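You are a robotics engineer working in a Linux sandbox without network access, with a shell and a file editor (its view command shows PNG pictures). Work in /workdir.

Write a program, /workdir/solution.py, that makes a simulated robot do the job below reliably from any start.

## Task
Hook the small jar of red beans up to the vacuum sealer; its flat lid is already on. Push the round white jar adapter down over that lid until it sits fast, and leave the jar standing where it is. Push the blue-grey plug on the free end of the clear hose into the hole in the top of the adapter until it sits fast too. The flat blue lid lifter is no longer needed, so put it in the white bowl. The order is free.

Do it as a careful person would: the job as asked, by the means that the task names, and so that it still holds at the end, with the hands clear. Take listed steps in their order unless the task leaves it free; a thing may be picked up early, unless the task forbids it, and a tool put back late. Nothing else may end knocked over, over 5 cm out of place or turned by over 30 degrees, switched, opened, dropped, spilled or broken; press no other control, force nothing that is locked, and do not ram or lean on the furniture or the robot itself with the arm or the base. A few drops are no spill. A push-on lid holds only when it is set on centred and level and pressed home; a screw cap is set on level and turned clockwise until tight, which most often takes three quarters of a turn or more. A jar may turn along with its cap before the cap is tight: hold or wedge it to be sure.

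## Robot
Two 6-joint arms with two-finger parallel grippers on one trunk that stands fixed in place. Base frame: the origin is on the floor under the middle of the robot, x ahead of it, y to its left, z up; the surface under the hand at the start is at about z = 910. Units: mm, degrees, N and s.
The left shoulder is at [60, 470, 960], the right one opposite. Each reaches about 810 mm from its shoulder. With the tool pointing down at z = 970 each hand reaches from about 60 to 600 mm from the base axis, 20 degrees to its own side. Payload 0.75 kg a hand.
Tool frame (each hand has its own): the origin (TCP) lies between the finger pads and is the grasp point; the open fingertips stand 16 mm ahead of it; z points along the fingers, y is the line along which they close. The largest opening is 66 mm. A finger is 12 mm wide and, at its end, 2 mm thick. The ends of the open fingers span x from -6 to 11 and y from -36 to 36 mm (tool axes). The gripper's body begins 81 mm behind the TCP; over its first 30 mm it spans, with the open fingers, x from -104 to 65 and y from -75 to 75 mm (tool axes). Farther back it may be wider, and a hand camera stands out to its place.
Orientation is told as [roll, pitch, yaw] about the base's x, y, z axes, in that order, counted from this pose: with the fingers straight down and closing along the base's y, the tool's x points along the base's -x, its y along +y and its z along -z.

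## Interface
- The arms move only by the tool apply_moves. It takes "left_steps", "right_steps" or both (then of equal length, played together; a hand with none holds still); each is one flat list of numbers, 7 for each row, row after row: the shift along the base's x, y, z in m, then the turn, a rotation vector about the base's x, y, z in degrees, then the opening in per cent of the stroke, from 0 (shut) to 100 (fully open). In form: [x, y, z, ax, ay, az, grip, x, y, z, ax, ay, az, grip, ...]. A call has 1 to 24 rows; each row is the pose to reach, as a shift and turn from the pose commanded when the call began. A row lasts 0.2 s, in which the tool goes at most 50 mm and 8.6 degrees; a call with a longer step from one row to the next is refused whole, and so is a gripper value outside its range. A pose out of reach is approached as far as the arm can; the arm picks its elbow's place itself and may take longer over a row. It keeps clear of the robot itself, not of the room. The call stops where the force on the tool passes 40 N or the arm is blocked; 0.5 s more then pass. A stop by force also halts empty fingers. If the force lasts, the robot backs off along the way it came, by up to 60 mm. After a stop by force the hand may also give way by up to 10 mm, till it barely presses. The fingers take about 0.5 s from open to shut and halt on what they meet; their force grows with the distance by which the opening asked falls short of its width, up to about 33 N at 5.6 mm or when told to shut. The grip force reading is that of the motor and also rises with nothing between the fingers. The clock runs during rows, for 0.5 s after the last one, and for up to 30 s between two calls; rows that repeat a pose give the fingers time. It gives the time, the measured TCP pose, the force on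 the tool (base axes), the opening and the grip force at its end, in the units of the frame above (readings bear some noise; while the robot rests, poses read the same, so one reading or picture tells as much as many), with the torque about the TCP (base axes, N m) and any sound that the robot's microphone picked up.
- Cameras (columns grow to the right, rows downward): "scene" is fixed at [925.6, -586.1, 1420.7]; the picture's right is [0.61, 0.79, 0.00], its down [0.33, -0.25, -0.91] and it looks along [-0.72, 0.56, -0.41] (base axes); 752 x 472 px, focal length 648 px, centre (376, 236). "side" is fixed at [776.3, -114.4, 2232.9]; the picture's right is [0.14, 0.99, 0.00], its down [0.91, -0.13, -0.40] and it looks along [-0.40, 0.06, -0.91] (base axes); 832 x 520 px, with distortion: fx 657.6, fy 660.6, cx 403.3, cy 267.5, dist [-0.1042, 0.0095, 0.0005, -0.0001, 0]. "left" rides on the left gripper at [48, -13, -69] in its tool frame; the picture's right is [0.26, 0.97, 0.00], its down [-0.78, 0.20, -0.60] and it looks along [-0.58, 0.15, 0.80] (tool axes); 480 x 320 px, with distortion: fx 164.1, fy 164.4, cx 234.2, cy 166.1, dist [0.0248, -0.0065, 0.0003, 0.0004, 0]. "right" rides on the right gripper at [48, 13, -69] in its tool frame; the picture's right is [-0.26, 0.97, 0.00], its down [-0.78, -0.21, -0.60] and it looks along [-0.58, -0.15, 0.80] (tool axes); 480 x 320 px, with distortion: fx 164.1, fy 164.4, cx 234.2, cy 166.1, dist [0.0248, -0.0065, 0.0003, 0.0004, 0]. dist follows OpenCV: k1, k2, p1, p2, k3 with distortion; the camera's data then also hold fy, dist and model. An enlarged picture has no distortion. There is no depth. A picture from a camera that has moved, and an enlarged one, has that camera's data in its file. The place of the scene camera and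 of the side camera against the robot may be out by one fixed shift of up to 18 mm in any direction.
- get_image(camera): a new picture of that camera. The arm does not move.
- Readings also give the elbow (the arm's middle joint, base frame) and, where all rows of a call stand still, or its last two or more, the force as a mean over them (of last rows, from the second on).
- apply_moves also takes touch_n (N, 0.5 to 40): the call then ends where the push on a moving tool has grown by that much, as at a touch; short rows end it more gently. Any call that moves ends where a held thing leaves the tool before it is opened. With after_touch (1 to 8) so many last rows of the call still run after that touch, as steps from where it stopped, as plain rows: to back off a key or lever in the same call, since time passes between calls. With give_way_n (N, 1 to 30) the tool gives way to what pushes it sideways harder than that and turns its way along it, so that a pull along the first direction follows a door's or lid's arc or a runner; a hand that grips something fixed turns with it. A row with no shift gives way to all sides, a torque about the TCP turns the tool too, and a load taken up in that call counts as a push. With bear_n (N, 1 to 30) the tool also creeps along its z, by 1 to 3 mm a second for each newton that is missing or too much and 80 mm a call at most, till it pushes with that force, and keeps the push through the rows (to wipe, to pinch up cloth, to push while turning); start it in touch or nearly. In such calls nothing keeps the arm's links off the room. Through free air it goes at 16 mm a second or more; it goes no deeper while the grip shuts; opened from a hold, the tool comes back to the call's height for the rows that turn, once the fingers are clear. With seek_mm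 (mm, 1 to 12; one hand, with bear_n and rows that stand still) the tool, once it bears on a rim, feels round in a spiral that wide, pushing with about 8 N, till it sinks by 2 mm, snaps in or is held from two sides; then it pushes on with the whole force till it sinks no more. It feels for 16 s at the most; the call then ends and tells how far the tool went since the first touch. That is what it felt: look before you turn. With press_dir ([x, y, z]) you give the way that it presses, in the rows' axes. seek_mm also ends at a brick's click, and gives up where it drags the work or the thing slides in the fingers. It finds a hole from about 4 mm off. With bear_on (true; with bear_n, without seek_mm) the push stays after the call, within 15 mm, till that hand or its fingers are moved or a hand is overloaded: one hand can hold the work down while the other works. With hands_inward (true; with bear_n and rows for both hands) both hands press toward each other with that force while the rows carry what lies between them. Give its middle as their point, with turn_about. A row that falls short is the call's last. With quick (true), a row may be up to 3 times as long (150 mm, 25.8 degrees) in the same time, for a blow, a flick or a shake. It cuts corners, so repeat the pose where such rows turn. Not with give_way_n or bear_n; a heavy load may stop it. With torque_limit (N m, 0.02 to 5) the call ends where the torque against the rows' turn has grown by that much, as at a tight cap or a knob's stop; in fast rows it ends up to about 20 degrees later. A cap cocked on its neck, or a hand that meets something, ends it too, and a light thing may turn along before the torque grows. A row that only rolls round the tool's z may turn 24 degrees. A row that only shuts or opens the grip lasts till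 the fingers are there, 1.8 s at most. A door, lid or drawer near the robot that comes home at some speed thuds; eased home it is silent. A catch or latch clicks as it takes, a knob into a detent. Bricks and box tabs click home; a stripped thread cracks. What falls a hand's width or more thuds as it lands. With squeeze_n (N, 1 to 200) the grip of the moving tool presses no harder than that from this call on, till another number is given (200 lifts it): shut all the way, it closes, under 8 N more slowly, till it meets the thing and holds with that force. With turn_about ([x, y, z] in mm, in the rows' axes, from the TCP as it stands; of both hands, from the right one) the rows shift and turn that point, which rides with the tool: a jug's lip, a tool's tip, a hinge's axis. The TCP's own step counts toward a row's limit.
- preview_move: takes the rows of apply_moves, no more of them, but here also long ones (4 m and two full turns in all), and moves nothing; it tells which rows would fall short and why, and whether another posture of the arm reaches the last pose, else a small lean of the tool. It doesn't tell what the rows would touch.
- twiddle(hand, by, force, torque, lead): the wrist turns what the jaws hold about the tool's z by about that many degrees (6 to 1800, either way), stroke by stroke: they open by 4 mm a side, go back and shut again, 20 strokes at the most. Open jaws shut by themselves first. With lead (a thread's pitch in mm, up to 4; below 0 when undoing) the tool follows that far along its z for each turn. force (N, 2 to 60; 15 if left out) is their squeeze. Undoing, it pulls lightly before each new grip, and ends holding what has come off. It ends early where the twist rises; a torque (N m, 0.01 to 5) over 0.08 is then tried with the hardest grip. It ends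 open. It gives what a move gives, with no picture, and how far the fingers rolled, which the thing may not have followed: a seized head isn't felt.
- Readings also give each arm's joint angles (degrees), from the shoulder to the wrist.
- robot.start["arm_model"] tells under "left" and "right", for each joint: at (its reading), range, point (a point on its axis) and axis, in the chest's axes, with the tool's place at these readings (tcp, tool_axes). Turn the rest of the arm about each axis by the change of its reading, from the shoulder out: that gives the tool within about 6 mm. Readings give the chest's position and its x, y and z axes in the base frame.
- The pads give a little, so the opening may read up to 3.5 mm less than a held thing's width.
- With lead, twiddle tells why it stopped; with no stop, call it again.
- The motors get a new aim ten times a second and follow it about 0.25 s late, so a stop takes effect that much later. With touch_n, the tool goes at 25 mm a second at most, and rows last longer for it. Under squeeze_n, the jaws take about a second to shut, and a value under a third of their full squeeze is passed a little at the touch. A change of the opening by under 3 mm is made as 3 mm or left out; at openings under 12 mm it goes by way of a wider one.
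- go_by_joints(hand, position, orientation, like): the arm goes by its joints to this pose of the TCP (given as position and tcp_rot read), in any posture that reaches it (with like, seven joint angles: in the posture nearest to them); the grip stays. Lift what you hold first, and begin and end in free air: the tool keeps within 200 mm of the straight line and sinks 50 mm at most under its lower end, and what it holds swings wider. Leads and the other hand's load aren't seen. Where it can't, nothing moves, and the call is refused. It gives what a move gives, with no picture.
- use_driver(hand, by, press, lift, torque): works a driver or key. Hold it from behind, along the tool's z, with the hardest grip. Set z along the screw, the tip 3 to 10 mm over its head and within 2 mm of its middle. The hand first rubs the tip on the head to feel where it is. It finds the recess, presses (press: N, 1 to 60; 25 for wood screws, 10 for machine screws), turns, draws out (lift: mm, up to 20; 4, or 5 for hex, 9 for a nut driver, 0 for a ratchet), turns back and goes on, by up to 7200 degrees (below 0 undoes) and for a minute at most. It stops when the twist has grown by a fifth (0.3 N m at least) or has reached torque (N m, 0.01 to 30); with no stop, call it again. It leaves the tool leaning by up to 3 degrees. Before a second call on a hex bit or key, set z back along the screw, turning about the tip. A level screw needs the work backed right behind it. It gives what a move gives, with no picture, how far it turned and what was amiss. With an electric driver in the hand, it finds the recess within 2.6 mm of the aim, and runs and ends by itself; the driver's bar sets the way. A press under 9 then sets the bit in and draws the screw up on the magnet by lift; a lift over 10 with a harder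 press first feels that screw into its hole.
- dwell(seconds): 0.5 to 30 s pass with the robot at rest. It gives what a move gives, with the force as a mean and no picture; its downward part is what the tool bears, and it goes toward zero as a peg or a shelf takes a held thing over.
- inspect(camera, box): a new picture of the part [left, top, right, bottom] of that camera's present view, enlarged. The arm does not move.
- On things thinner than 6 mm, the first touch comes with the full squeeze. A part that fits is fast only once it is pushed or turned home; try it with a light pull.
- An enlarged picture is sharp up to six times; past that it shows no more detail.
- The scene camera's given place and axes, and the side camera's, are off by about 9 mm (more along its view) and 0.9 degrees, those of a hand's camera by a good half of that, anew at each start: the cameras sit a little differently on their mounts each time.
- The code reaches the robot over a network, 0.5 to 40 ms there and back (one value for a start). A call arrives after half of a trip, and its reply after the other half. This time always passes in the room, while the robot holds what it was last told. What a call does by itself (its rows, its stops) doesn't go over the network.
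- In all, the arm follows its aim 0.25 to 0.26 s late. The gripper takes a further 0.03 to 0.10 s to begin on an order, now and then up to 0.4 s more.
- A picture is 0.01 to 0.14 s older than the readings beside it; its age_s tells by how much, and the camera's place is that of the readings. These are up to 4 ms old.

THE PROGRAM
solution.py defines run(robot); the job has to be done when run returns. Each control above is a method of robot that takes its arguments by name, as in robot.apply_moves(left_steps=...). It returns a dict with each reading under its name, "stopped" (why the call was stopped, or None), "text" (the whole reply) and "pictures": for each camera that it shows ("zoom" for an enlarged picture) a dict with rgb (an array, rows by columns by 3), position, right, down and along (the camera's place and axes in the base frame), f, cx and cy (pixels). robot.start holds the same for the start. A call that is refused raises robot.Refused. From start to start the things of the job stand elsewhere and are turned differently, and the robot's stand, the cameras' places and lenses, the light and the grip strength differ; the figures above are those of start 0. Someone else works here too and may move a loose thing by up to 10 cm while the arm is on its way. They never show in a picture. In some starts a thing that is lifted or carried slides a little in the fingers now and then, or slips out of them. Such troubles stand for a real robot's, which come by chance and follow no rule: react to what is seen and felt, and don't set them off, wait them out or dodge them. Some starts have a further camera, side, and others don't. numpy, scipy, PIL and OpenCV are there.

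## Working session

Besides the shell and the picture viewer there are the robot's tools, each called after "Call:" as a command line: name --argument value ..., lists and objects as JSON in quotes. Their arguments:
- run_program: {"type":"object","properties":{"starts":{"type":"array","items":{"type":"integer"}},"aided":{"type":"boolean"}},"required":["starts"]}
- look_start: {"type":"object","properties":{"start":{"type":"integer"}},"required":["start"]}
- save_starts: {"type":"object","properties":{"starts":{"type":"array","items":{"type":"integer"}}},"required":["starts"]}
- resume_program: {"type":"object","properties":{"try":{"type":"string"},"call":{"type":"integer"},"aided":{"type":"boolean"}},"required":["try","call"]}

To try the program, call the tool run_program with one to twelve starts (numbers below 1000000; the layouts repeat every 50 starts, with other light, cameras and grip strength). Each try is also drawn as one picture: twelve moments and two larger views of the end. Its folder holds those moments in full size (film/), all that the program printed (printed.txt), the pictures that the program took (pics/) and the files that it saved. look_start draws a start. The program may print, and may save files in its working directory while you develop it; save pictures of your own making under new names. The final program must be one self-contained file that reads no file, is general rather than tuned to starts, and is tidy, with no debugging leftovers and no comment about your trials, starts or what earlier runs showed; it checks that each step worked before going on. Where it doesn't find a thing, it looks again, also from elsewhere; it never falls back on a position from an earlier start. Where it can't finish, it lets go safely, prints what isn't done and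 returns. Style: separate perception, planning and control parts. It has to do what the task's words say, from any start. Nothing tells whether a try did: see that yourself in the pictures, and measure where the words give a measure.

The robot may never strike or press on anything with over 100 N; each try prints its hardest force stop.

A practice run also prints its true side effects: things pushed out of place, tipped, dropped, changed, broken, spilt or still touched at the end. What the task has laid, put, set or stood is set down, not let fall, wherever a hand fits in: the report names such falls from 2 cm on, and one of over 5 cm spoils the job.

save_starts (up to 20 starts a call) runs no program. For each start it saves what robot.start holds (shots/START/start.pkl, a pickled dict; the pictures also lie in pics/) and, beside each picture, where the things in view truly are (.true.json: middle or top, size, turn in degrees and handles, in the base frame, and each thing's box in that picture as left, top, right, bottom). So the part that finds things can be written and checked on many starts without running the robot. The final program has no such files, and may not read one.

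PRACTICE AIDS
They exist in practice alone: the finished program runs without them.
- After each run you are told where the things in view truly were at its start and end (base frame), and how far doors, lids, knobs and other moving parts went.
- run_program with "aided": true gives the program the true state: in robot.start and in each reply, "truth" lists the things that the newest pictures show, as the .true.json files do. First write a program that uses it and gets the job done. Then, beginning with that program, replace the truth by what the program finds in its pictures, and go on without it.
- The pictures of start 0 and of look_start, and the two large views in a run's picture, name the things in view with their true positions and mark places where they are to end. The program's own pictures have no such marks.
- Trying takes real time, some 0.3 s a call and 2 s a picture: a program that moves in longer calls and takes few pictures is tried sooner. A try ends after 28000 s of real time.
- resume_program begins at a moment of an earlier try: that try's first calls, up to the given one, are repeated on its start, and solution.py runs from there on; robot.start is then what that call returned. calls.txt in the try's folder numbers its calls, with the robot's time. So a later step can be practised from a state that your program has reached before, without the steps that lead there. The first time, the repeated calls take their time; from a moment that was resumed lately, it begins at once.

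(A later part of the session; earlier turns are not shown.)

```bash
cd /workdir && ls runs | tail -20 && wc -l src/*.py
```

```text
010_start19
011_start31
012_start31
013_start31
014_start31
015_start0
015_start2
015_start9
016_start0
016_start31
017_start0
017_start31
018_start12
018_start2
018_start31
018_start43
019_start26
019_start36
019_start43
019_start5
   95 src/p0_geom.py
  280 src/p1_fit.py
  174 src/p2_models.py
  204 src/p3_eyes.py
  404 src/p4_plan.py
  277 src/p5_ctrl.py
  349 src/p6_job.py
   53 src/z_dev.py
 1836 total
```

```bash
cd /workdir && cat src/p5_ctrl.py
```

```text
# ---------------------------------------------------------------------- control

class Link:
    """The robot's calls, with the newest readings kept at hand.

    A hand truly stands at a slant to its reading, which stays about the same in the plane of its arm."""

    def __init__(self, robot):
        self.robot = robot
        self.first_pictures = robot.start["pictures"]
        self.readings = dict(robot.start)
        self.snaps = 0
        self.slants_seen = {side: [] for side in SHOULDERS}
        self.slants = {side: np.zeros(3) for side in SHOULDERS}

    def call(self, name, **arguments):
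        try:
            reply = getattr(self.robot, name)(**arguments)
        except self.robot.Refused as refusal:
            raise Trouble(f"{name} was refused: {refusal}") from refusal
        self.readings.update(reply)
        self.snaps += any(line.startswith("heard") and "snap" in line for line in reply["text"].splitlines())
        return reply

    def reading(self, side):
        axes = Rotation.from_euler("xyz", self.readings[f"{side}_tcp_rot"], degrees=True).as_matrix()
        return Pose(self.readings[f"{side}_position"], axes @ FINGERS_DOWN)

    def tool(self, side):
        read = self.reading(side)
        return read.moved(0, arm_plane(side, read) @ self.slants[side])

    def as_read(self, side, tool):
        read = tool
        for _ in range(4):
            read = tool.moved(0, -arm_plane(side, read) @ self.slants[side])
        return read

    def level_by(self, side, axis):
        """Learns the hand's slant from an upright thing that its camera sees with this axis."""
        rest = turn_vector(turn_between(axis, UP)) @ arm_plane(side, self.reading(side))
        self.slants_seen[side].append(self.slants[side] + rest)
        self.slants[side] = np.median(self.slants_seen[side], axis=0)
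        dbg('slant', side, self.slants[side])  #dbg

    def opening(self, side):
        return self.readings[f"{side}_opening"]


def steps_between(start, end, longest, widest):
    """Poses on the straight way from start to end, at most these mm and degrees apart."""
    shift, rotation = end.p - start.p, turn_vector(end.R @ start.R.T)
    count = int(np.ceil(max(norm(shift) / longest, norm(rotation) / widest, 1)))
    return [start.moved(shift * k / count, rotation * k / count) for k in range(1, count + 1)]


def way_through(poses, longest, widest):
    return [step for start, end in zip(poses, poses[1:]) for step in steps_between(start, end, longest, widest)]


class Arm:
    """One arm. Its joints stick until their aim leads them by some play, which the moves make up for."""

    PLAY = np.array([0.12, 0.88, 0.48, 0.2, 0.2, 0.2])
    MOST_ROWS = 24

    def __init__(self, link, side):
        self.link, self.side = link, side
        self.lead = np.zeros(6)
        self.grip = WIDE_OPEN
        self.load, self.hold = None, None

    @property
    def pose(self):
        return self.link.tool(self.side)

    def is_empty(self):
        return self.link.opening(self.side) < 3

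    def send(self, rows, **options):
        """Plays rows of (shift, turn); tells why the call was stopped, if it was."""
        steps = [float(value) for shift, rotation in rows
                 for value in (*(shift / 1000), *rotation, 100 * self.grip / WIDE_OPEN)]
        stopped = self.link.call("apply_moves", **{f"{self.side}_steps": steps}, **options)["stopped"]
        if stopped:
            self.lead = np.zeros(6)
        return stopped

    def stay(self, count, **options):
        return self.send([(np.zeros(3), np.zeros(3))] * count, **options)

    def follow(self, poses, pace=30.0):
        start = self.link.reading(self.side)
        joints, lead, aims = joints_of(self.side, start), self.lead, [start]
        for pose in way_through([start, *(self.link.as_read(self.side, pose) for pose in poses)], pace, 6.0):
            step = joints_of(self.side, pose) - joints
            joints = joints + step
            lead = np.where(step > 0.04, np.maximum(lead, 0.92 * self.PLAY),
                            np.where(step < -0.04, np.minimum(lead, -0.92 * self.PLAY), lead))
            aims.append(tool_of(self.side, joints + lead - self.lead))
        aims = [start, *way_through(aims, 48.0, 8.3), aims[-1]]
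        for first in range(0, len(aims) - 1, self.MOST_ROWS):
            base, *part = aims[first:first + self.MOST_ROWS + 1]
            stopped = self.send([(aim.p - base.p, turn_vector(aim.R @ base.R.T)) for aim in part])
            if stopped:
                raise Trouble(f"the {self.side} arm was {stopped}")
        self.lead = np.clip(lead + joints - joints_of(self.side, self.link.reading(self.side)), -self.PLAY, self.PLAY)
        if self.load and self.is_empty():
            raise Trouble(f"the {self.load.name} slipped out of the fingers")

    def reach(self, goal, tolerance=1.5, tries=3, pace=20.0):
        """Goes straight to the goal through free air and makes up for what it falls short."""
        for _ in range(tries):
            if norm(self.pose.p - goal.p) < tolerance and norm(turn_vector(self.pose.R @ goal.R.T)) < 1.0:
                break
            self.follow([goal], pace)
            if norm(self.pose.p - goal.p) > 30:
                raise Trouble(f"the {self.side} arm fell short of its aim")

    def rise(self, height):
        """Goes straight up, first taking back whatever push the hand exerts."""
        start = self.pose
        for _ in range(4):
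            self.follow([self.pose.moved((start.p[2] + height - self.pose.p[2]) * UP)], 12.0)
            if self.pose.p[2] > start.p[2] + 0.6 * height:
                break

    def set_grip(self, opening):
        if opening != self.grip or abs(self.link.opening(self.side) - opening) > 3:
            self.grip = opening
            self.stay(3)
        if opening > 0:
            self.load = None

    def bear(self, force):
        """Presses straight down with this force; tells whether the arm could."""
        stopped = self.stay(10, bear_n=force, press_dir=[0, 0, -1])
        dbg('bear', force, self.pose.p, self.link.readings[self.side + '_ft_force'], 'snaps', self.link.snaps, stopped, truth_line())  #dbg
        self.lead = np.zeros(6)
        return not stopped

    def press(self, point):
        """Presses down harder and harder with this point of the tool until something snaps; tells if it did."""
        snaps = self.link.snaps
        if not self.bear(4):
            return self.link.snaps > snaps
        start = self.pose.at(point)
        for force in (8, 12, 16, 20, 23, 26, 30):
            if self.link.snaps > snaps:
                break
            self.ease_sideways(self.pose.at(point) - start)
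            if not self.bear(force):
                break
        return self.link.snaps > snaps

    def ease_sideways(self, drift):
        """Takes back a sideways push, which would drag the work or stop the press early."""
        shift = 0.15 * flat(self.link.readings[f"{self.side}_ft_force"]) - flat(drift)
        if norm(shift) > 1.5:
            self.send([(unit(shift) * min(norm(shift), 3), np.zeros(3))] * 2)
            dbg('ease', shift, self.link.readings[self.side + '_ft_force'])  #dbg


class Guide:
    """Steers the thing that an arm holds into its seat by what the witnesses see."""

    def __init__(self, arm, seat, base_pose):
        self.arm, self.seat, self.base_pose = arm, seat, base_pose
        self.place = Pose(base_pose.at(seat.frame.p))
        self.witnesses, self.doubt, self.aim = [], 33.0, np.zeros(3)

    def gap(self):
        """The thing's pose in the seat's frame, carried on from the last look by the arm's readings."""
        return self.place.inverse() * self.arm.pose * self.arm.hold

    def off_aim(self):
        return norm(flat(self.gap().p - self.aim))

    def ask(self, witness, doubt):
        solids = finger_solids(self.arm.link.opening(self.arm.side))
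        sighting = witness.report(self.gap(), doubt, [self.arm.hold.inverse().at(solid) for solid in solids])
        dbg_report(witness, sighting)  #dbg
        return sighting

    def muster(self, cameras):
        """Takes on one camera after another as a witness until two views agree."""
        sightings = {}
        for camera in cameras:
            self.witnesses = [witness for witness in self.witnesses if witness.camera is not camera]
            witness = Witness(camera, self.seat, self.base_pose)
            sighting = self.ask(witness, self.doubt)
            if sighting:
                self.witnesses.append(witness)
                for other in sightings:
                    if sighting.crosses(sightings[other]):
                        self.witnesses = [each for each in self.witnesses if each in (witness, other)]
                        self.believe({witness: sighting, other: sightings[other]})
                        return
                sightings[witness] = sighting
        self.witnesses = self.witnesses[:1]
        if not self.witnesses:
            raise Trouble(f"the {self.seat.kind.name} and the {self.seat.base.name} were not both seen")
        self.believe({witness: sightings[witness] for witness in self.witnesses})

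    def believe(self, sightings):
        """Corrects the hold and the seat's place by these witnesses' sightings."""
        expected, paired = self.gap(), len(sightings) > 1
        gap = fuse([Sighting(expected, np.eye(6) * (self.doubt / 3) ** 2),
                    *(sighting.blurred(0.015 if paired else 0.004) for sighting in sightings.values())])
        if paired:
            for witness, sighting in sightings.items():
                witness.learn(sighting, gap)
        point = GRIPS[self.seat.kind].point
        held = tool_with(point, (self.arm.pose * self.arm.hold).at(point), gap.R)
        self.arm.hold, self.place = self.arm.pose.inverse() * held, Pose(held.p - gap.p)
        self.doubt = 4.0 if norm(gap.p - expected.p) < 4 else 8.0
        dbg_gap(self, gap)  #dbg

    def watch(self):
        for _ in range(2):
            sightings = {witness: self.ask(witness, self.doubt) for witness in self.witnesses}
            if any(sightings.values()):
                self.believe({witness: sighting for witness, sighting in sightings.items() if sighting})
                return
            self.doubt = 25.0
        raise Trouble(f"the {self.seat.kind.name} was lost from sight")

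    def lined_up(self, tolerance):
        return self.off_aim() < tolerance and angle_between(self.gap().axis, UP) < 1.0 + tolerance

    def move(self, height):
        gap = self.gap()
        tilted = angle_between(gap.axis, UP) > 0.8 and height > 4
        axes = turn_between(gap.axis, UP) @ gap.R if tilted else gap.R
        self.arm.follow([self.place * Pose(self.aim + height * UP, axes) * self.arm.hold.inverse()], 8.0)
        dbg('     move', height, self.gap().p, '%.1f' % angle_between(self.gap().axis, UP))  #dbg

    def line_up(self, height):
        tolerance = self.seat.tolerance + (height - self.seat.stages[-1]) / 12
        for _ in range(4):
            for _ in range(3):
                self.move(height)
                if self.lined_up(0.7 * tolerance) and abs(self.gap().p[2] - height) < 1 + tolerance:
                    break
            self.watch()
            if self.lined_up(tolerance):
                break

    def enter(self):
        """Lowers the thing step by step; tells whether it got down and stayed in line."""
        slack, snaps = self.seat.slack, self.arm.link.snaps
        for height in self.seat.entry:
            self.move(height)
            if self.arm.link.snaps > snaps:
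                return True
            if self.gap().p[2] > height + slack + 1.5:
                return False
        self.watch()
        return self.gap().p[2] < self.seat.entry[-1] + slack + 1.5 and self.off_aim() < slack

    def entries(self):
        """Lines the thing up and enters it, yielding when it is in.

        If it catches, or more is asked for, it backs out and tries again, a little to one side after another."""
        for height in self.seat.stages:
            self.line_up(height)
        for heading in (None, 90, 270, 0, 180, 45, 225, None):
            if self.enter():
                yield
            self.aim = np.zeros(3) if heading is None else 0.9 * level(heading)
            self.arm.rise(self.seat.stages[-1] + 3 - self.gap().p[2])
            self.doubt = 8.0
            self.watch()
            self.line_up(self.seat.stages[-1])
        raise Trouble(f"the {self.seat.kind.name} did not go into its seat")
```

```bash
cd /workdir && cat src/p6_job.py
```

```text
# ---------------------------------------------------------------------- the job

SEARCH_SPOTS = (("left", 450, 280), ("left", 350, 120), ("left", 540, 100), ("right", 380, -60),
                ("right", 530, -130), ("right", 350, -270))
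MOST_TROUBLES = 5


class Job:
    def __init__(self, robot):
        self.link = Link(robot)
        self.arms = {side: Arm(self.link, side) for side in SHOULDERS}
        self.cameras = {name: Camera(self.link, name) for name in self.link.first_pictures}
        self.layout = Layout()
        self.steps = {LIFTER: self.stow_lifter, ADAPTER: self.fit_adapter, PLUG: self.fit_plug}
        self.done, self.handled = set(), set()

    # Moving about

    def travel(self, arm, goal):
        way = route(self.layout, arm.side, arm.pose, goal, arm.grip, arm.load, arm.hold)
        if way is None:
            raise Trouble(f"the {arm.side} hand has no free way")
        arm.follow(way)

    def park(self, *sides):
        for side in sides:
            if norm(self.arms[side].pose.p - home(side).p) > 30:
                self.travel(self.arms[side], home(side))

    def use(self, side):
        """This arm, with the other one out of its way."""
        self.park(*(other for other in SHOULDERS if other != side))
        return self.arms[side]

    def look_from(self, arm, tool):
        self.travel(arm, tool)
        arm.set_grip(WIDE_OPEN)
        camera = self.cameras[arm.side]
        if not camera.calibrated:
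            camera.calibrate()
        return camera

    # Finding things

    def survey(self):
        """Places the things that still matter, roughly by the scene camera and then exactly by a hand's camera."""
        served = {BOWL: LIFTER, ADAPTER: ADAPTER, JAR: ADAPTER, CAPPED_JAR: PLUG, LIFTER: LIFTER, PLUG: PLUG}
        kinds = [kind for kind, step in served.items()
                 if step not in self.done and (kind is not CAPPED_JAR or ADAPTER in self.done)]
        self.park(*SHOULDERS)
        before, glimpses = self.layout, Layout({kind: self.layout[kind] for kind in self.layout if kind not in kinds})
        for kind in kinds:
            for pose in self.candidates(self.cameras["scene"], kind, glimpses)[:1]:
                glimpses[kind] = pose
                dbg_pose('glimpse', kind, pose)  #dbg
        self.layout = Layout({**before, **glimpses})
        for kind in kinds:
            if kind is JAR and self.adapter_lies_on_jar():
                self.layout[JAR] = before[JAR]
            elif kind is LIFTER and kind in self.handled and self.bowl_holds_lifter():
                self.finish(LIFTER)
            elif not (any(self.check(kind, pose) for pose in self.hunches(kind, glimpses, before)) or self.find(kind)):
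                self.layout.pop(kind, None)

    def hunches(self, kind, glimpses, before):
        """Where to look for the thing first."""
        poses = [layout[kind] for layout in (glimpses, before) if kind in layout]
        if kind is ADAPTER and kind in self.handled and JAR in before:
            poses.insert(len(poses) - 1, Pose(before[JAR].p - 8 * UP))
        return poses

    def adapter_lies_on_jar(self):
        return ADAPTER in self.handled and ADAPTER in self.layout and self.layout[ADAPTER].p[2] > TABLE + 70

    @staticmethod
    def candidates(camera, kind, known):
        poses = [kind.grounded(fit.pose) for fit in camera.search(kind, known)]
        return [pose for pose in poses if known.gap(flat(pose.at(kind.middle))[None], [kind]) > 3]

    def check(self, kind, pose):
        """Measures the thing from a hand near this pose and notes it there; gives that hand's camera, or None."""
        views = lookouts(self.layout, pose.at(kind.middle), SHOULDERS, (25, 10, 40), (190, 250, 310), OVER_ALL,
                         [kind, JAR] if kind is ADAPTER else [kind])
        for side, tool in views[:1] + views[5:6]:
            camera = self.look_from(self.use(side), tool)
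            fit = camera.measure(kind, kind.around(pose, 24), 35)
            if fit and fit.seen > 0.6:
                from_hand = self.link.tool(side).inverse() * fit.pose
                if not kind.long and fit.support > 0.6:
                    self.link.level_by(side, fit.pose.axis)
                self.layout[kind] = levelled(kind, self.link.tool(side) * from_hand)
                dbg_pose('check ' + side, kind, self.link.tool(side) * from_hand, fit)  #dbg
                return camera
        return None

    def viewpoints(self):
        """The fixed cameras, then the hands' cameras from one place after another."""
        for camera in self.cameras.values():
            if not camera.on_hand:
                self.park(*SHOULDERS)
                yield camera
        for side, x, y in SEARCH_SPOTS:
            for _, tool in lookouts(self.layout, np.array([x, y, TABLE]), [side], (25, 40, 10), (360, 320), OVER_ALL,
                                    list(self.layout))[:1]:
                yield self.look_from(self.use(side), tool)

    def find(self, kind):
        """Looks for the thing all over the table; tells whether it was found."""
        dbg('FIND', kind.name)  #dbg
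        return any(self.check(kind, pose) for camera in self.viewpoints()
                   for pose in self.candidates(camera, kind, self.layout))

    def bowl_holds_lifter(self):
        camera = BOWL in self.layout and self.check(BOWL, self.layout[BOWL])
        view = camera and camera.zoom(self.layout[BOWL].at(BOWL.corners), 5)
        return bool(view) and lifter_shows_in(view, self.layout[BOWL])

    # Taking and setting down

    def take(self, kind, transfer):
        """Closes in on the thing by sight and grips it; tells False if it is not where it was planned for."""
        arm, grip, planned = self.use(transfer.side), GRIPS[kind], self.layout[kind]

        def aim(standoff):
            return backed(grip_frame(kind, self.layout[kind]) * transfer.grasp, standoff)

        dbg('take', kind.name, transfer.side, 'final', transfer.final, 'cost %.1f' % transfer.cost, joints_of(arm.side, aim(0)).round())  #dbg
        if not self.cameras[arm.side].calibrated:
            self.look_from(arm, home(arm.side))
        arm.set_grip(grip.opening)
        self.travel(arm, aim(STANDOFFS[0]))
        for standoff, doubt in zip(STANDOFFS, (30, 10, 5)):
            for _ in range(3):
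                arm.reach(aim(standoff), 1.0 + standoff / 15)
                fit = self.cameras[arm.side].measure(kind, kind.around(self.layout[kind], 12 * (doubt > 20)), doubt)
                if fit is None or kind.strayed(planned, fit.pose):
                    arm.follow([backed(arm.pose, STANDOFFS[0] - standoff)])
                    return False
                self.layout[kind] = levelled(kind, fit.pose)
                dbg_pose('standoff %d' % standoff, kind, fit.pose, fit)  #dbg
                if norm(arm.pose.p - aim(standoff).p) < 2.5 + standoff / 5:
                    break
        arm.reach(aim(0), 1.2, tries=2, pace=6.0)
        dbg('miss', arm.pose.inverse().at(aim(0).p))  #dbg
        self.handled.add(kind)
        arm.set_grip(0)
        dbg('width', self.link.opening(arm.side))  #dbg
        if not grip.widths[0] < self.link.opening(arm.side) < grip.widths[1]:
            arm.set_grip(grip.opening)
            arm.follow([aim(STANDOFFS[0])])
            raise Trouble(f"the fingers missed the {kind.name}")
        arm.load, arm.hold = kind, hold_of(kind, arm.pose, self.layout[kind])
        arm.rise(30)
        return True

    def review_hold(self, arm):
        """Measures anew how the load sits in the fingers."""
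        fit = self.cameras[arm.side].measure(arm.load, [arm.pose * arm.hold], 10)
        dbg('hold', arm.hold.p, turn_vector(arm.hold.R), fit and ((arm.pose.inverse() * fit.pose).p, turn_vector((arm.pose.inverse() * fit.pose).R), round(fit.support, 2), round(fit.seen, 2)))  #dbg
        if fit:
            arm.hold = hold_of(arm.load, arm.pose, fit.pose)

    def let_go(self, arm, wider=0):
        """Opens the fingers and draws them back, rising all the way."""
        if arm.load not in self.done:
            self.layout[arm.load] = arm.pose * arm.hold
        arm.set_grip(GRIPS[arm.load].opening + wider)
        away = flat(-arm.pose.axis) + max(-arm.pose.axis[2], 0.4) * UP
        arm.follow([arm.pose.moved(30 * away), arm.pose.moved(60 * away + 20 * UP)], 12.0)

    def set_down(self, arm, pose):
        """Lowers the load to this pose, in which it rests, and lets go."""
        self.review_hold(arm)
        tool = pose * arm.hold.inverse()
        arm.reach(tool.moved(10 * UP), 2.0)
        arm.follow([tool.moved(-2 * UP)], 4.0)
        dbg_look(self, 'lowered')  #dbg
        self.let_go(arm)
        dbg_look(self, 'released')  #dbg

    def put_on_table(self, arm, pose):
        self.travel(arm, pose.moved(35 * UP) * arm.hold.inverse())
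        self.set_down(arm, pose)

    def fetch(self, kind):
        """Takes the thing in a grasp that serves its goal, first moving it to a handier spot if need be."""
        for attempt in range(6):
            transfer = plan_transfer(self.layout, kind, goal_of(self.layout, kind), 4.0 + 1.5 * attempt)
            if transfer is None:
                raise Trouble(f"there is no room to take the {kind.name}")
            if not self.take(kind, transfer):
                dbg('NOT WHERE PLANNED')  #dbg
                self.survey()
            elif transfer.final:
                return self.arms[transfer.side]
            else:
                self.put_on_table(self.arms[transfer.side], transfer.end)
                if not self.check(kind, self.layout[kind]):
                    self.survey()
        raise Trouble(f"the {kind.name} could not be taken")

    def carry(self, arm, height):
        """Brings the load to this height over its goal; gives its pose at the goal."""
        end, _ = best_end(self.layout, arm.load, arm.side, arm.hold, goal_of(self.layout, arm.load), arm.pose)
        if end is None:
            raise Trouble(f"the {arm.load.name} cannot be brought to its place in this grasp")
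        self.travel(arm, end.moved(height * UP) * arm.hold.inverse())
        dbg('carried', arm.load.name, joints_of(arm.side, arm.pose).round())  #dbg
        return end

    def onlookers(self, point):
        """The cameras that may watch the left hand at this point, each brought to its post when it is asked for."""
        posts = watch_posts(self.layout, point)
        for index, post in enumerate(posts or [None]):
            if post:
                yield self.look_from(self.arms["right"], post)
            if index == 0:
                yield self.cameras["scene"]
        if "side" in self.cameras:
            yield self.cameras["side"]

    def guide(self, arm):
        """Brings the load over its seat; gives a guide with witnesses for the rest of the way."""
        seat = SEATS[arm.load]
        self.carry(arm, seat.stages[0] + (seat.depth if arm.load is ADAPTER else 0))
        guide = Guide(arm, seat, self.layout[seat.base])
        guide.muster(self.onlookers(guide.place.p))
        return guide

    # The steps

    def stow_lifter(self):
        arm = self.fetch(LIFTER)
        camera = self.cameras[arm.side]
        end = self.carry(arm, 75)
        for height, doubt in ((75, 25), (35, 10)):
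            arm.reach(end.moved(height * UP) * arm.hold.inverse(), 3.0)
            view = camera.zoom(self.layout[BOWL].at(BOWL.corners), doubt)
            if view:
                view.cover((arm.pose * arm.hold).at(LIFTER.corners), 8)
            fit = camera.fit(view, BOWL, [self.layout[BOWL]], doubt)
            if fit is None:
                raise Trouble("the bowl was not seen under the lid lifter")
            dbg_pose('bowl', BOWL, fit.pose, fit)  #dbg
            self.layout[BOWL] = Pose(fit.pose.at([0, 0, BOWL_REST]) - BOWL_REST * UP)
            end = Pose(self.layout[BOWL].p + BOWL_REST * UP, end.R)
        self.set_down(arm, end)
        if not self.bowl_holds_lifter():
            raise Trouble("the lid lifter is not in the bowl")
        self.finish(LIFTER)

    def fit_adapter(self):
        arm = self.fetch(ADAPTER)
        snaps = self.link.snaps
        next(self.guide(arm).entries())
        self.let_go(arm)
        dbg_look(self, 'adapter released')  #dbg
        for _ in range(2):
            if self.link.snaps == snaps:
                self.press_adapter(arm)
        dbg_look(self, 'adapter pressed')  #dbg
        if self.link.snaps == snaps:
            raise Trouble("the adapter did not snap onto the lid")

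    def press_adapter(self, arm):
        """Presses on the middle of the adapter with the shut fingertips."""
        arm.set_grip(0)
        for height, doubt in ((45, 15), (14, 6)):
            arm.reach(pressing_pose(self.layout[ADAPTER].at(HOLE.p) + height * UP), 2.0)
            fit = self.cameras[arm.side].measure(ADAPTER, [self.layout[ADAPTER]], doubt)
            if fit is None:
                raise Trouble("the adapter was not seen on the jar")
            dbg_pose('press look', ADAPTER, fit.pose, fit)  #dbg
            self.layout[ADAPTER] = levelled(ADAPTER, fit.pose)
        hole = self.layout[ADAPTER].at(HOLE.p)
        arm.reach(pressing_pose(hole + 7 * UP), 1.2)
        arm.follow([pressing_pose(hole)], 4.0)
        arm.press(FINGERTIP)
        arm.rise(60)

    def fit_plug(self):
        arm = self.fetch(PLUG)
        snaps = self.link.snaps
        for _ in self.guide(arm).entries():
            if self.link.snaps > snaps or arm.press(arm.hold.p):
                break
        self.finish(PLUG)
        arm.bear(2)
        self.let_go(arm, wider=16)
        dbg_look(self, 'plug released')  #dbg

    def finish(self, kind):
        self.done.add(kind)
        if kind is ADAPTER:
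            self.layout = self.layout.capped(Pose(self.layout[ADAPTER].p))
        else:
            self.layout.pop(kind, None)

    def clear_hands(self):
        """Sets down what is still held and parks the hands."""
        for arm in self.arms.values():
            if arm.load:
                arm.stay(4)
                if arm.is_empty() or arm.load in self.done:
                    arm.set_grip(GRIPS[arm.load].opening)
            if norm(arm.pose.p - home(arm.side).p) > 30:
                arm.rise(20)
        for arm in self.arms.values():
            if arm.load:
                self.put_on_table(self.use(arm.side), resting_place(self.layout, arm.load, arm.side, arm.hold, arm.pose))
        self.park(*SHOULDERS)

    def next_step(self, troubles):
        """The thing to deal with next, or None; one that gave trouble waits for the others."""
        order = (ADAPTER, LIFTER, PLUG) if adapter_goes_first(self.layout) else (LIFTER, ADAPTER, PLUG)
        open_steps = [kind for kind in order if kind not in self.done and troubles[kind] < MOST_TROUBLES
                      and (kind is not PLUG or ADAPTER in self.done)]
        return min(open_steps, key=lambda kind: troubles[kind] // 2, default=None)

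    def do(self):
        troubles, surveyed = collections.Counter(), False
        while kind := self.next_step(troubles):
            try:
                if surveyed:
                    self.steps[kind]()
                else:
                    self.clear_hands()
                    self.survey()
                    surveyed = True
            except Trouble as trouble:
                print(f"Trouble: {trouble}")
                dbg('TROUBLE', trouble)  #dbg
                troubles[kind] += 1
                surveyed = False
            if self.link.snaps and ADAPTER not in self.done and ADAPTER in self.layout:
                self.finish(ADAPTER)
        try:
            self.clear_hands()
        except Trouble as trouble:
            print(f"Trouble: {trouble}")
        for kind in self.steps:
            if kind not in self.done:
                print(f"Not done: the {kind.name} is not in its place")


def run(robot):
    Job(robot).do()
```

```bash
cd /workdir && cat src/p4_plan.py
```

```text
# --------------------------------------------------- planning: arm kinematics

UPPER_ARM, FOREARM, HAND = 306.0, 300.0, 200.0
FINGERS_DOWN = np.diag([-1.0, 1.0, -1.0])
WIDE_OPEN = 66.0
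MARGIN = 4.0

# Waist, shoulder lean, elbow bend, forearm roll, wrist pitch, hand roll. The lean keeps the elbow
# from swinging out behind the robot, the pitch keeps the wrist away from its singular posture.
JOINT_LIMITS = np.array([[-110, -15, 24, -150, 20, -160], [110, 78, 150, 150, 119, 160]], float)
JOINT_COMFORT = np.array([[-80, -5, 45, -50, 40, -70], [80, 60, 135, 50, 108, 70]], float)


def tool_axes(heading, tilt):
    """Fingers leaning from straight down toward this heading, with the hand camera on the near side."""
    return about_z(heading) @ about_y(-tilt) @ FINGERS_DOWN


def tool_with(local, point, axes):
    """The tool pose with these axes that has its point `local` at `point`."""
    return Pose(point - axes @ local, axes)


def backed(tool, distance):
    return tool.moved(-distance * tool.axis)


def joints_of(side, tool):
    wrist = tool.p - HAND * tool.axis - SHOULDERS[side]
    span = np.clip(norm(wrist), 20, UPPER_ARM + FOREARM - 0.01)
    lean = angle_between(UP, wrist) - np.degrees(
        np.arccos((UPPER_ARM ** 2 + span ** 2 - FOREARM ** 2) / (2 * UPPER_ARM * span)))
    bend = np.degrees(np.arccos((span ** 2 - UPPER_ARM ** 2 - FOREARM ** 2) / (2 * UPPER_ARM * FOREARM)))
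    hand = (about_z(heading_of(wrist)) @ about_y(lean + bend)).T @ tool.R
    return np.array([heading_of(wrist), lean, bend, *np.degrees([
        np.arctan2(hand[1, 2], hand[0, 2]), np.arccos(np.clip(hand[2, 2], -1, 1)), np.arctan2(hand[2, 1], -hand[2, 0])])])


def arm_plane(side, tool):
    return about_z(heading_of(backed(tool, HAND).p - SHOULDERS[side]))


def elbow_of(side, joints):
    return SHOULDERS[side] + UPPER_ARM * (about_z(joints[0]) @ about_y(joints[1]))[:, 2]


def tool_of(side, joints):
    forearm = about_z(joints[0]) @ about_y(joints[1] + joints[2])
    axes = forearm @ about_z(joints[3]) @ about_y(joints[4]) @ about_z(joints[5])
    return Pose(elbow_of(side, joints) + FOREARM * forearm[:, 2] + HAND * axes[:, 2], axes)


def strain(side, tool):
    """0 for an easy posture, about 1 for each joint at its limit, infinite beyond."""
    joints = joints_of(side, tool)
    used = np.maximum((joints - JOINT_COMFORT) / (JOINT_LIMITS - JOINT_COMFORT), 0)
    return float(np.sum(used ** 2)) if used.max() <= 1 else np.inf


def home(side):
    return Pose(SHOULDERS[side] + [260, 0, 210], FINGERS_DOWN)


# -------------------------------------------------------- planning: collisions

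def filled_box(xs, ys, zs):
    return box(*(np.linspace(low, high, int((high - low) / 26) + 2) for low, high in (xs, ys, zs)))


GRIPPER_BODY = np.concatenate([
    filled_box((-20, 20), (-76, 76), (-97, -72)),
    filled_box((20, 63), (-28, 28), (-97, -72)),
    filled_box((-121, 6), (-28, 28), (-134, -92)),
    lathe([(35, z) for z in range(-230, -120, 25)], 8),
])


def arm_points(side, tool, opening):
    """Points on the fingers, and points on the rest of the gripper and the forearm."""
    solids = finger_solids(opening)
    tips = np.concatenate(solids + [(solid[:4] + solid[4:8]) / 2 for solid in solids])
    forearm = np.linspace(backed(tool, HAND).p, elbow_of(side, joints_of(side, tool)), 8)
    return tool.at(tips), np.concatenate([tool.at(GRIPPER_BODY), forearm - 35 * UP, forearm + 35 * UP])


class Layout(dict):
    """The poses in which the job's things are believed to be, by their kinds."""

    def __missing__(self, kind):
        raise Trouble(f"the {kind.name} was not found")

    def with_pose(self, kind, pose):
        return Layout({**self, kind: pose})

    def capped(self, pose):
        """The layout once the adapter sits on the jar in this pose."""
        rest = {kind: self[kind] for kind in self if kind not in (JAR, ADAPTER)}
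        return Layout({**rest, CAPPED_JAR: pose})

    def obstacles(self, without):
        """Upright rings as rows of x, y, inner radius, outer radius, bottom and top."""
        rings = []
        for kind, pose in self.items():
            if kind in without:
                continue
            top, centre = pose.at(kind.corners)[:, 2].max(), pose.at(kind.middle)[:2]
            if kind is LIFTER:
                rings += [[*pose.at([0, 0, z])[:2], 0, 18, 0, top] for z in range(-44, 45, 22)]
            elif kind is ADAPTER:
                rings += [[*centre, 0, 22, 0, top], [*centre, 0, 45, 0, top - 18]]
            elif kind is JAR:
                rings += [[*centre, 0, 36, 0, top], [*centre, 0, 41, 0, top - 26]]
            elif kind is CAPPED_JAR:
                rings += [[*centre, 0, 22, 0, top], [*centre, 0, 45, top - 52, top - 18], [*centre, 0, 41, 0, top - 52]]
            else:
                rings.append([*centre, 70 * (kind is BOWL), kind.radius, 0, top])
        return np.array(rings).reshape(-1, 6)

    def gap(self, points, without=()):
        """Least distance of these points from any thing."""
        rings, heights = self.obstacles(without), points[:, 2:]
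        radii = np.linalg.norm(points[:, None, :2] - rings[:, :2], axis=-1)
        aside = np.maximum(np.maximum(rings[:, 2] - radii, radii - rings[:, 3]), 0)
        beyond = np.maximum(np.maximum(rings[:, 4] - heights, heights - rings[:, 5]), 0)
        return np.hypot(aside, beyond).min(initial=999)

    def clearance(self, side, tool, opening, touching=(), without=()):
        """Least distance of the arm from the table and the things, but of the fingers from those they touch."""
        tips, body = arm_points(side, tool, opening)
        return min(self.gap(tips, [*touching, *without]), self.gap(body, without), 1.5 * (body[:, 2].min() - TABLE) - 10)

    def cost(self, side, tools, opening, touching=(), without=()):
        """How awkward the worst of these tool poses is; infinite if one is out of reach or too near something."""
        worst = max(strain(side, tool) for tool in tools)
        if worst == np.inf:
            return worst
        room = min(self.clearance(side, tool, opening, touching, without) for tool in tools)
        return worst + (max(45 - room, 0) / 20) ** 2 + (max(17 - room, 0) / 4) ** 2 if room > MARGIN else np.inf


# ----------------------------------------------------------- planning: grasps

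class Grip:
    """Where a thing is taken, and its grasps: (awkwardness, tool pose in the thing's grip frame)."""

    def __init__(self, point, widths, opening, grasps):
        self.point, self.widths, self.opening, self.grasps = np.array(point, float), widths, opening, grasps


def round_knob():
    return [(0.0, tool_with([3.5, 0, 4], np.zeros(3), tool_axes(heading, tilt)))
            for heading in range(-105, 106, 15) for tilt in (20, 32, 44, 56)]


def across_bar(offsets, skews, opening):
    """Grasps across a bar that lies along x, with the lower fingertip just over the table."""
    grasps = []
    for heading, skew, lean, roll, offset in itertools.product((0, 180), skews, range(-30, 51, 10), (0, -14, 14), offsets):
        axes = about_z(skew) @ turn([roll, 0, 0]) @ tool_axes(heading, lean)
        lowest = (box([-5, 5], [-opening / 2, opening / 2], [0]) @ axes.T)[:, 2].min()
        awkward = 0.8 * (roll != 0) + 0.8 * (skew != 0) + 0.4 * (lean > 30) + abs(offset) / 50
        grasps.append((awkward, tool_with(FINGERTIP, np.array([offset, 0, max(-lowest - 5.5, -4.5)]), axes)))
    return grasps


GRIPS = {
    ADAPTER: Grip([0, 0, 50], (38, 45), WIDE_OPEN, round_knob()),
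    LIFTER: Grip([5.5, 0, 0], (19, 27), 38.0, across_bar((0, -30, 18), (0,), 38.0)),
    PLUG: Grip([0, 0, 29], (9.5, 21), 31.0, across_bar((0, 4, -7), (0, -15, 15), 31.0)),
}
STANDOFFS = (110.0, 40.0, 10.0)


def levelled(kind, pose):
    """The pose of a thing at rest, rid of the tilt that its measurement has."""
    point = GRIPS[kind].point if kind in GRIPS else kind.middle
    axes = np.eye(3)
    if kind.long:
        axes = lying(heading_of(pose.axis))
        axes = axes @ about_z(90 * round(heading_of(axes.T @ pose.R[:, 0]) / 90))
    return tool_with(point, pose.at(point), axes)


def grip_frame(kind, pose):
    return Pose(pose.at(GRIPS[kind].point), about_z(heading_of(pose.axis) if kind.long else 0))


def hold_of(kind, tool, pose):
    """How the thing sits in the tool once gripped: between the pads, and a long thing squared to them."""
    hold, point = tool.inverse() * pose, GRIPS[kind].point
    axes = hold.R
    if kind.long:
        face = axes[:, np.abs(axes[1, :2]).argmax()]
        axes = turn_between(face, [0, np.sign(face[1]), 0]) @ axes
    return tool_with(point, hold.at(point) * [1, 0, 1], axes)


class Goal:
    """Poses in which a thing may end, the things that the fingers then come near, and how it may be held."""

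    def __init__(self, poses, near=(), sides=("left", "right"), allows=lambda hold: True, final=True):
        self.poses, self.near, self.sides, self.allows, self.final = poses, near, sides, allows, final


class Transfer:
    """One hand's way to take a thing (grasp, in its grip frame) to an end pose."""

    def __init__(self, side, grasp, end, final, cost):
        self.side, self.grasp, self.end, self.final, self.cost = side, grasp, end, final, cost


def best_end(layout, kind, side, hold, goal, now):
    """The goal pose, and its cost, that suits a thing held at `hold` in the tool, which is at `now`."""
    best, least = None, np.inf
    for end in goal.poses:
        tool = end * hold.inverse()
        turned = (norm(turn_vector(tool.R @ now.R.T)) / 130) ** 2
        if turned + strain(side, tool) < least:
            cost = turned + layout.cost(side, [tool, tool.moved(60 * UP)], GRIPS[kind].opening, goal.near, [kind])
            if cost < least:
                best, least = end, cost
    return best, least


def possible_picks(layout, kind, sides=("left", "right"), most_awkward=np.inf):
    """(cost, side, grasp) of every way to take the thing where it is, the easiest first."""
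    frame, grip = grip_frame(kind, layout[kind]), GRIPS[kind]
    picks = [(awkward + layout.cost(side, [backed(frame * grasp, d) for d in (0, 40, 100)], grip.opening, [kind]),
              side, grasp) for side in sides for awkward, grasp in grip.grasps if awkward <= most_awkward]
    return sorted((pick for pick in picks if pick[0] < np.inf), key=lambda pick: pick[0])


def plan_direct(layout, kind, goal, picks):
    pose, best = levelled(kind, layout[kind]), None
    frame = grip_frame(kind, pose)
    for pick_cost, side, grasp in picks:
        if best and pick_cost > best.cost:
            break
        hold = hold_of(kind, frame * grasp, pose)
        if side in goal.sides and goal.allows(hold):
            end, end_cost = best_end(layout, kind, side, hold, goal, frame * grasp)
            if end is not None and (best is None or pick_cost + end_cost < best.cost):
                best = Transfer(side, grasp, end, goal.final, pick_cost + end_cost)
    return best


def free_spots(layout, kind):
    """Resting poses on bare table among the other things, the handiest first."""
    pose = levelled(kind, layout[kind])
    here = pose.at(kind.middle)
    if here[2] > TABLE + kind.rest + 15:
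        here[2] = TABLE + kind.rest
    if kind is PLUG:
        # The hose draws the plug back from any place but those to the side of it.
        points, turns, handiest = here + np.outer((35, -35, 60, -60), np.cross(UP, pose.axis)), (0,), here
    else:
        nearest = min(layout[other].at(other.middle)[0] for other in layout)
        points = box(np.arange(nearest + 25, 540, 35), np.arange(-175, 250, 35), [here[2]])
        turns, handiest = ((0, 45, -45, 90) if kind.long else (0,)), np.array([400, 0, here[2]])
    spots = [(norm(point - handiest) + abs(angle), kind.placed(point, about_z(angle) @ pose.R))
             for point in points for angle in turns
             if layout.gap(point[None], [kind]) > kind.radius + 35 and not under_hose(layout, kind, point)]
    return [spot for _, spot in sorted(spots, key=lambda spot: spot[0])]


def under_hose(layout, kind, point):
    if kind is PLUG or PLUG not in layout:
        return False
    return norm(flat(point - layout[PLUG].at([0, 0, 100]))) < kind.radius + 90


def plan_transfer(layout, kind, goal, good_enough):
    """Straight to the goal if one grasp serves both ends well enough, else first to a spot from which one does."""
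    picks = possible_picks(layout, kind)
    direct = plan_direct(layout, kind, goal, picks)
    if direct and direct.cost < good_enough:
        return direct
    best, least = direct, direct.cost if direct else np.inf
    fetched = 0
    for spot in free_spots(layout, kind):
        first = plan_direct(layout, kind, Goal([spot] if kind.long else turned_poses(spot), final=False), picks[:24])
        if first:
            then = layout.with_pose(kind, spot)
            onward = plan_direct(then, kind, goal, possible_picks(then, kind, goal.sides, 0.0))
            fetched += 1
            if onward and max(first.cost, onward.cost) + 0.7 < least:
                best, least = first, max(first.cost, onward.cost) + 0.7
            if (best is not direct and least < 2.2) or fetched > (20 if best else 80):
                break
    return best


def resting_place(layout, kind, side, hold, now):
    """Where a thing in the hand can be put back on the table: where it was taken, or else on a free spot."""
    taken_at = layout[kind]
    spots = [taken_at] * int(taken_at.at(kind.middle)[2] < TABLE + kind.rest + 15) + free_spots(layout, kind)
    for spot in spots:
        end, _ = best_end(layout, kind, side, hold, Goal([spot] if kind.long else turned_poses(spot)), now)
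        if end is not None:
            return end
    raise Trouble(f"there is no room to set the {kind.name} down")


def turned_poses(pose, step=15):
    return [Pose(pose.p, about_z(angle) @ pose.R) for angle in range(0, 360, step)]


BOWL_REST = 35.0


def clears_knob(hold):
    """Whether fingers that hold the plug like this stay over the adapter's knob when the plug is home."""
    finger = finger_solids(16)[0]
    edges = hold.inverse().at(np.concatenate(np.linspace(finger[:4], finger[4:8], 26)))
    over_knob = np.hypot(edges[:, 0], edges[:, 1]) < 22
    return edges[over_knob, 2].min() - SEATS[PLUG].depth > KNOB_TOP - RECESS_FLOOR + 2.5


def goal_of(layout, kind):
    if kind is LIFTER:
        return Goal(turned_poses(Pose(layout[BOWL].p + BOWL_REST * UP, lying(0))))
    seat = SEATS[kind]
    seated = seat.home(layout[seat.base])
    if kind is ADAPTER:
        return Goal(turned_poses(seated), [JAR], ["left"])
    return Goal(turned_poses(seated.moved(seat.depth * UP), 10), [CAPPED_JAR], ["left"], clears_knob)


def adapter_goes_first(layout):
    """Whether the lid lifter is easier to take once the adapter is on the jar."""
    if not all(kind in layout for kind in (LIFTER, ADAPTER, JAR)):
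        return False
    now, later = (min([pick[0] for pick in possible_picks(each, LIFTER)], default=99)
                  for each in (layout, layout.capped(SEATS[ADAPTER].home(layout[JAR]))))
    return later < now - 0.2


# --------------------------------------------------- planning: looks and routes

HAND_CAMERA = np.array([48.0, 0.0, -69.0])
FREE_SIGHT = about_y(-8) @ UP
OVER_ALL = TABLE + 175


def lookouts(layout, point, sides, tilts, distances, floor, of=()):
    """(side, tool pose) from which a hand's camera has a view of the point, the best first.

    The first of the tilts and of the distances are the ones preferred."""
    found = []
    for side, swing, tilt, distance in itertools.product(sides, (0, -20, 20, -40, 40), tilts, distances):
        axes = tool_axes(heading_of(point - SHOULDERS[side]) + swing, tilt)
        tool = tool_with(HAND_CAMERA + distance * FREE_SIGHT, point, axes)
        if tool.p[2] > floor:
            blocked = layout.gap(np.linspace(tool.at(HAND_CAMERA), point, 12), of) < 20
            cost = 3 * blocked + abs(swing) / 100 + abs(tilt - tilts[0]) / 25 + abs(distance - distances[0]) / 100
            found.append((cost + layout.cost(side, [tool], WIDE_OPEN), side, tool))
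    return [(side, tool) for cost, side, tool in sorted(found, key=lambda entry: entry[0]) if cost < np.inf]


def pressing_pose(point):
    """The left tool's pose with its shut fingertips on this point."""
    heading = heading_of(point - SHOULDERS["left"])
    tools = [tool_with(FINGERTIP, point, tool_axes(heading, tilt)) for tilt in (10, 17, 24, 31, 38)]
    return min(tools, key=lambda tool: strain("left", tool.moved(25 * UP)) + angle_between(tool.axis, -UP) / 30)


def watch_posts(layout, point):
    """Poses from which the right hand's camera sees the point from the side, each far from those before it."""
    views = [tool for _, tool in lookouts(layout, point, ["right"], (52, 60, 44, 68, 36), range(250, 500, 30),
                                          TABLE + 120, list(layout))]
    posts = []
    for tool in views:
        if all(angle_between(tool.axis, post.axis) > 18 for post in posts):
            posts.append(tool)
    return posts[:3]


def raised_joints(side, tool, height):
    """The joints that bring the tool up to this height, drawn in toward the shoulder as far as its reach needs."""
    tool = tool.moved(max(height - tool.p[2], 0) * UP)
    wrist = backed(tool, HAND).p - SHOULDERS[side]
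    farthest = np.sqrt(max((0.975 * (UPPER_ARM + FOREARM)) ** 2 - wrist[2] ** 2, 1))
    tool = tool.moved(min(farthest - norm(flat(wrist)), 0) * unit(flat(wrist)))
    return np.clip(joints_of(side, tool), *JOINT_LIMITS)


def route(layout, side, start, goal, opening, load=None, hold=None):
    """Poses from start to goal: up, across by the joints at the least height that clears all, and down."""

    def clear(tool):
        if load is None:
            return tool.p[2] > OVER_ALL - 10 and layout.clearance(side, tool, opening) > 35
        corners = (tool * hold).at(load.corners[::5])
        return min(layout.clearance(side, tool, opening, without=[load]), layout.gap(corners, [load]),
                   corners[:, 2].min() - TABLE) > 28

    for height in np.arange(min(start.p[2], goal.p[2]), TABLE + 330, 15):
        ends = [raised_joints(side, end, height) for end in (start, goal)]
        across = [tool_of(side, joints) for joints in np.linspace(*ends, int(np.abs(ends[1] - ends[0]).max() / 3.5) + 2)]
        if all(clear(tool) for tool in across):
            return [*across, goal]
    return None
```

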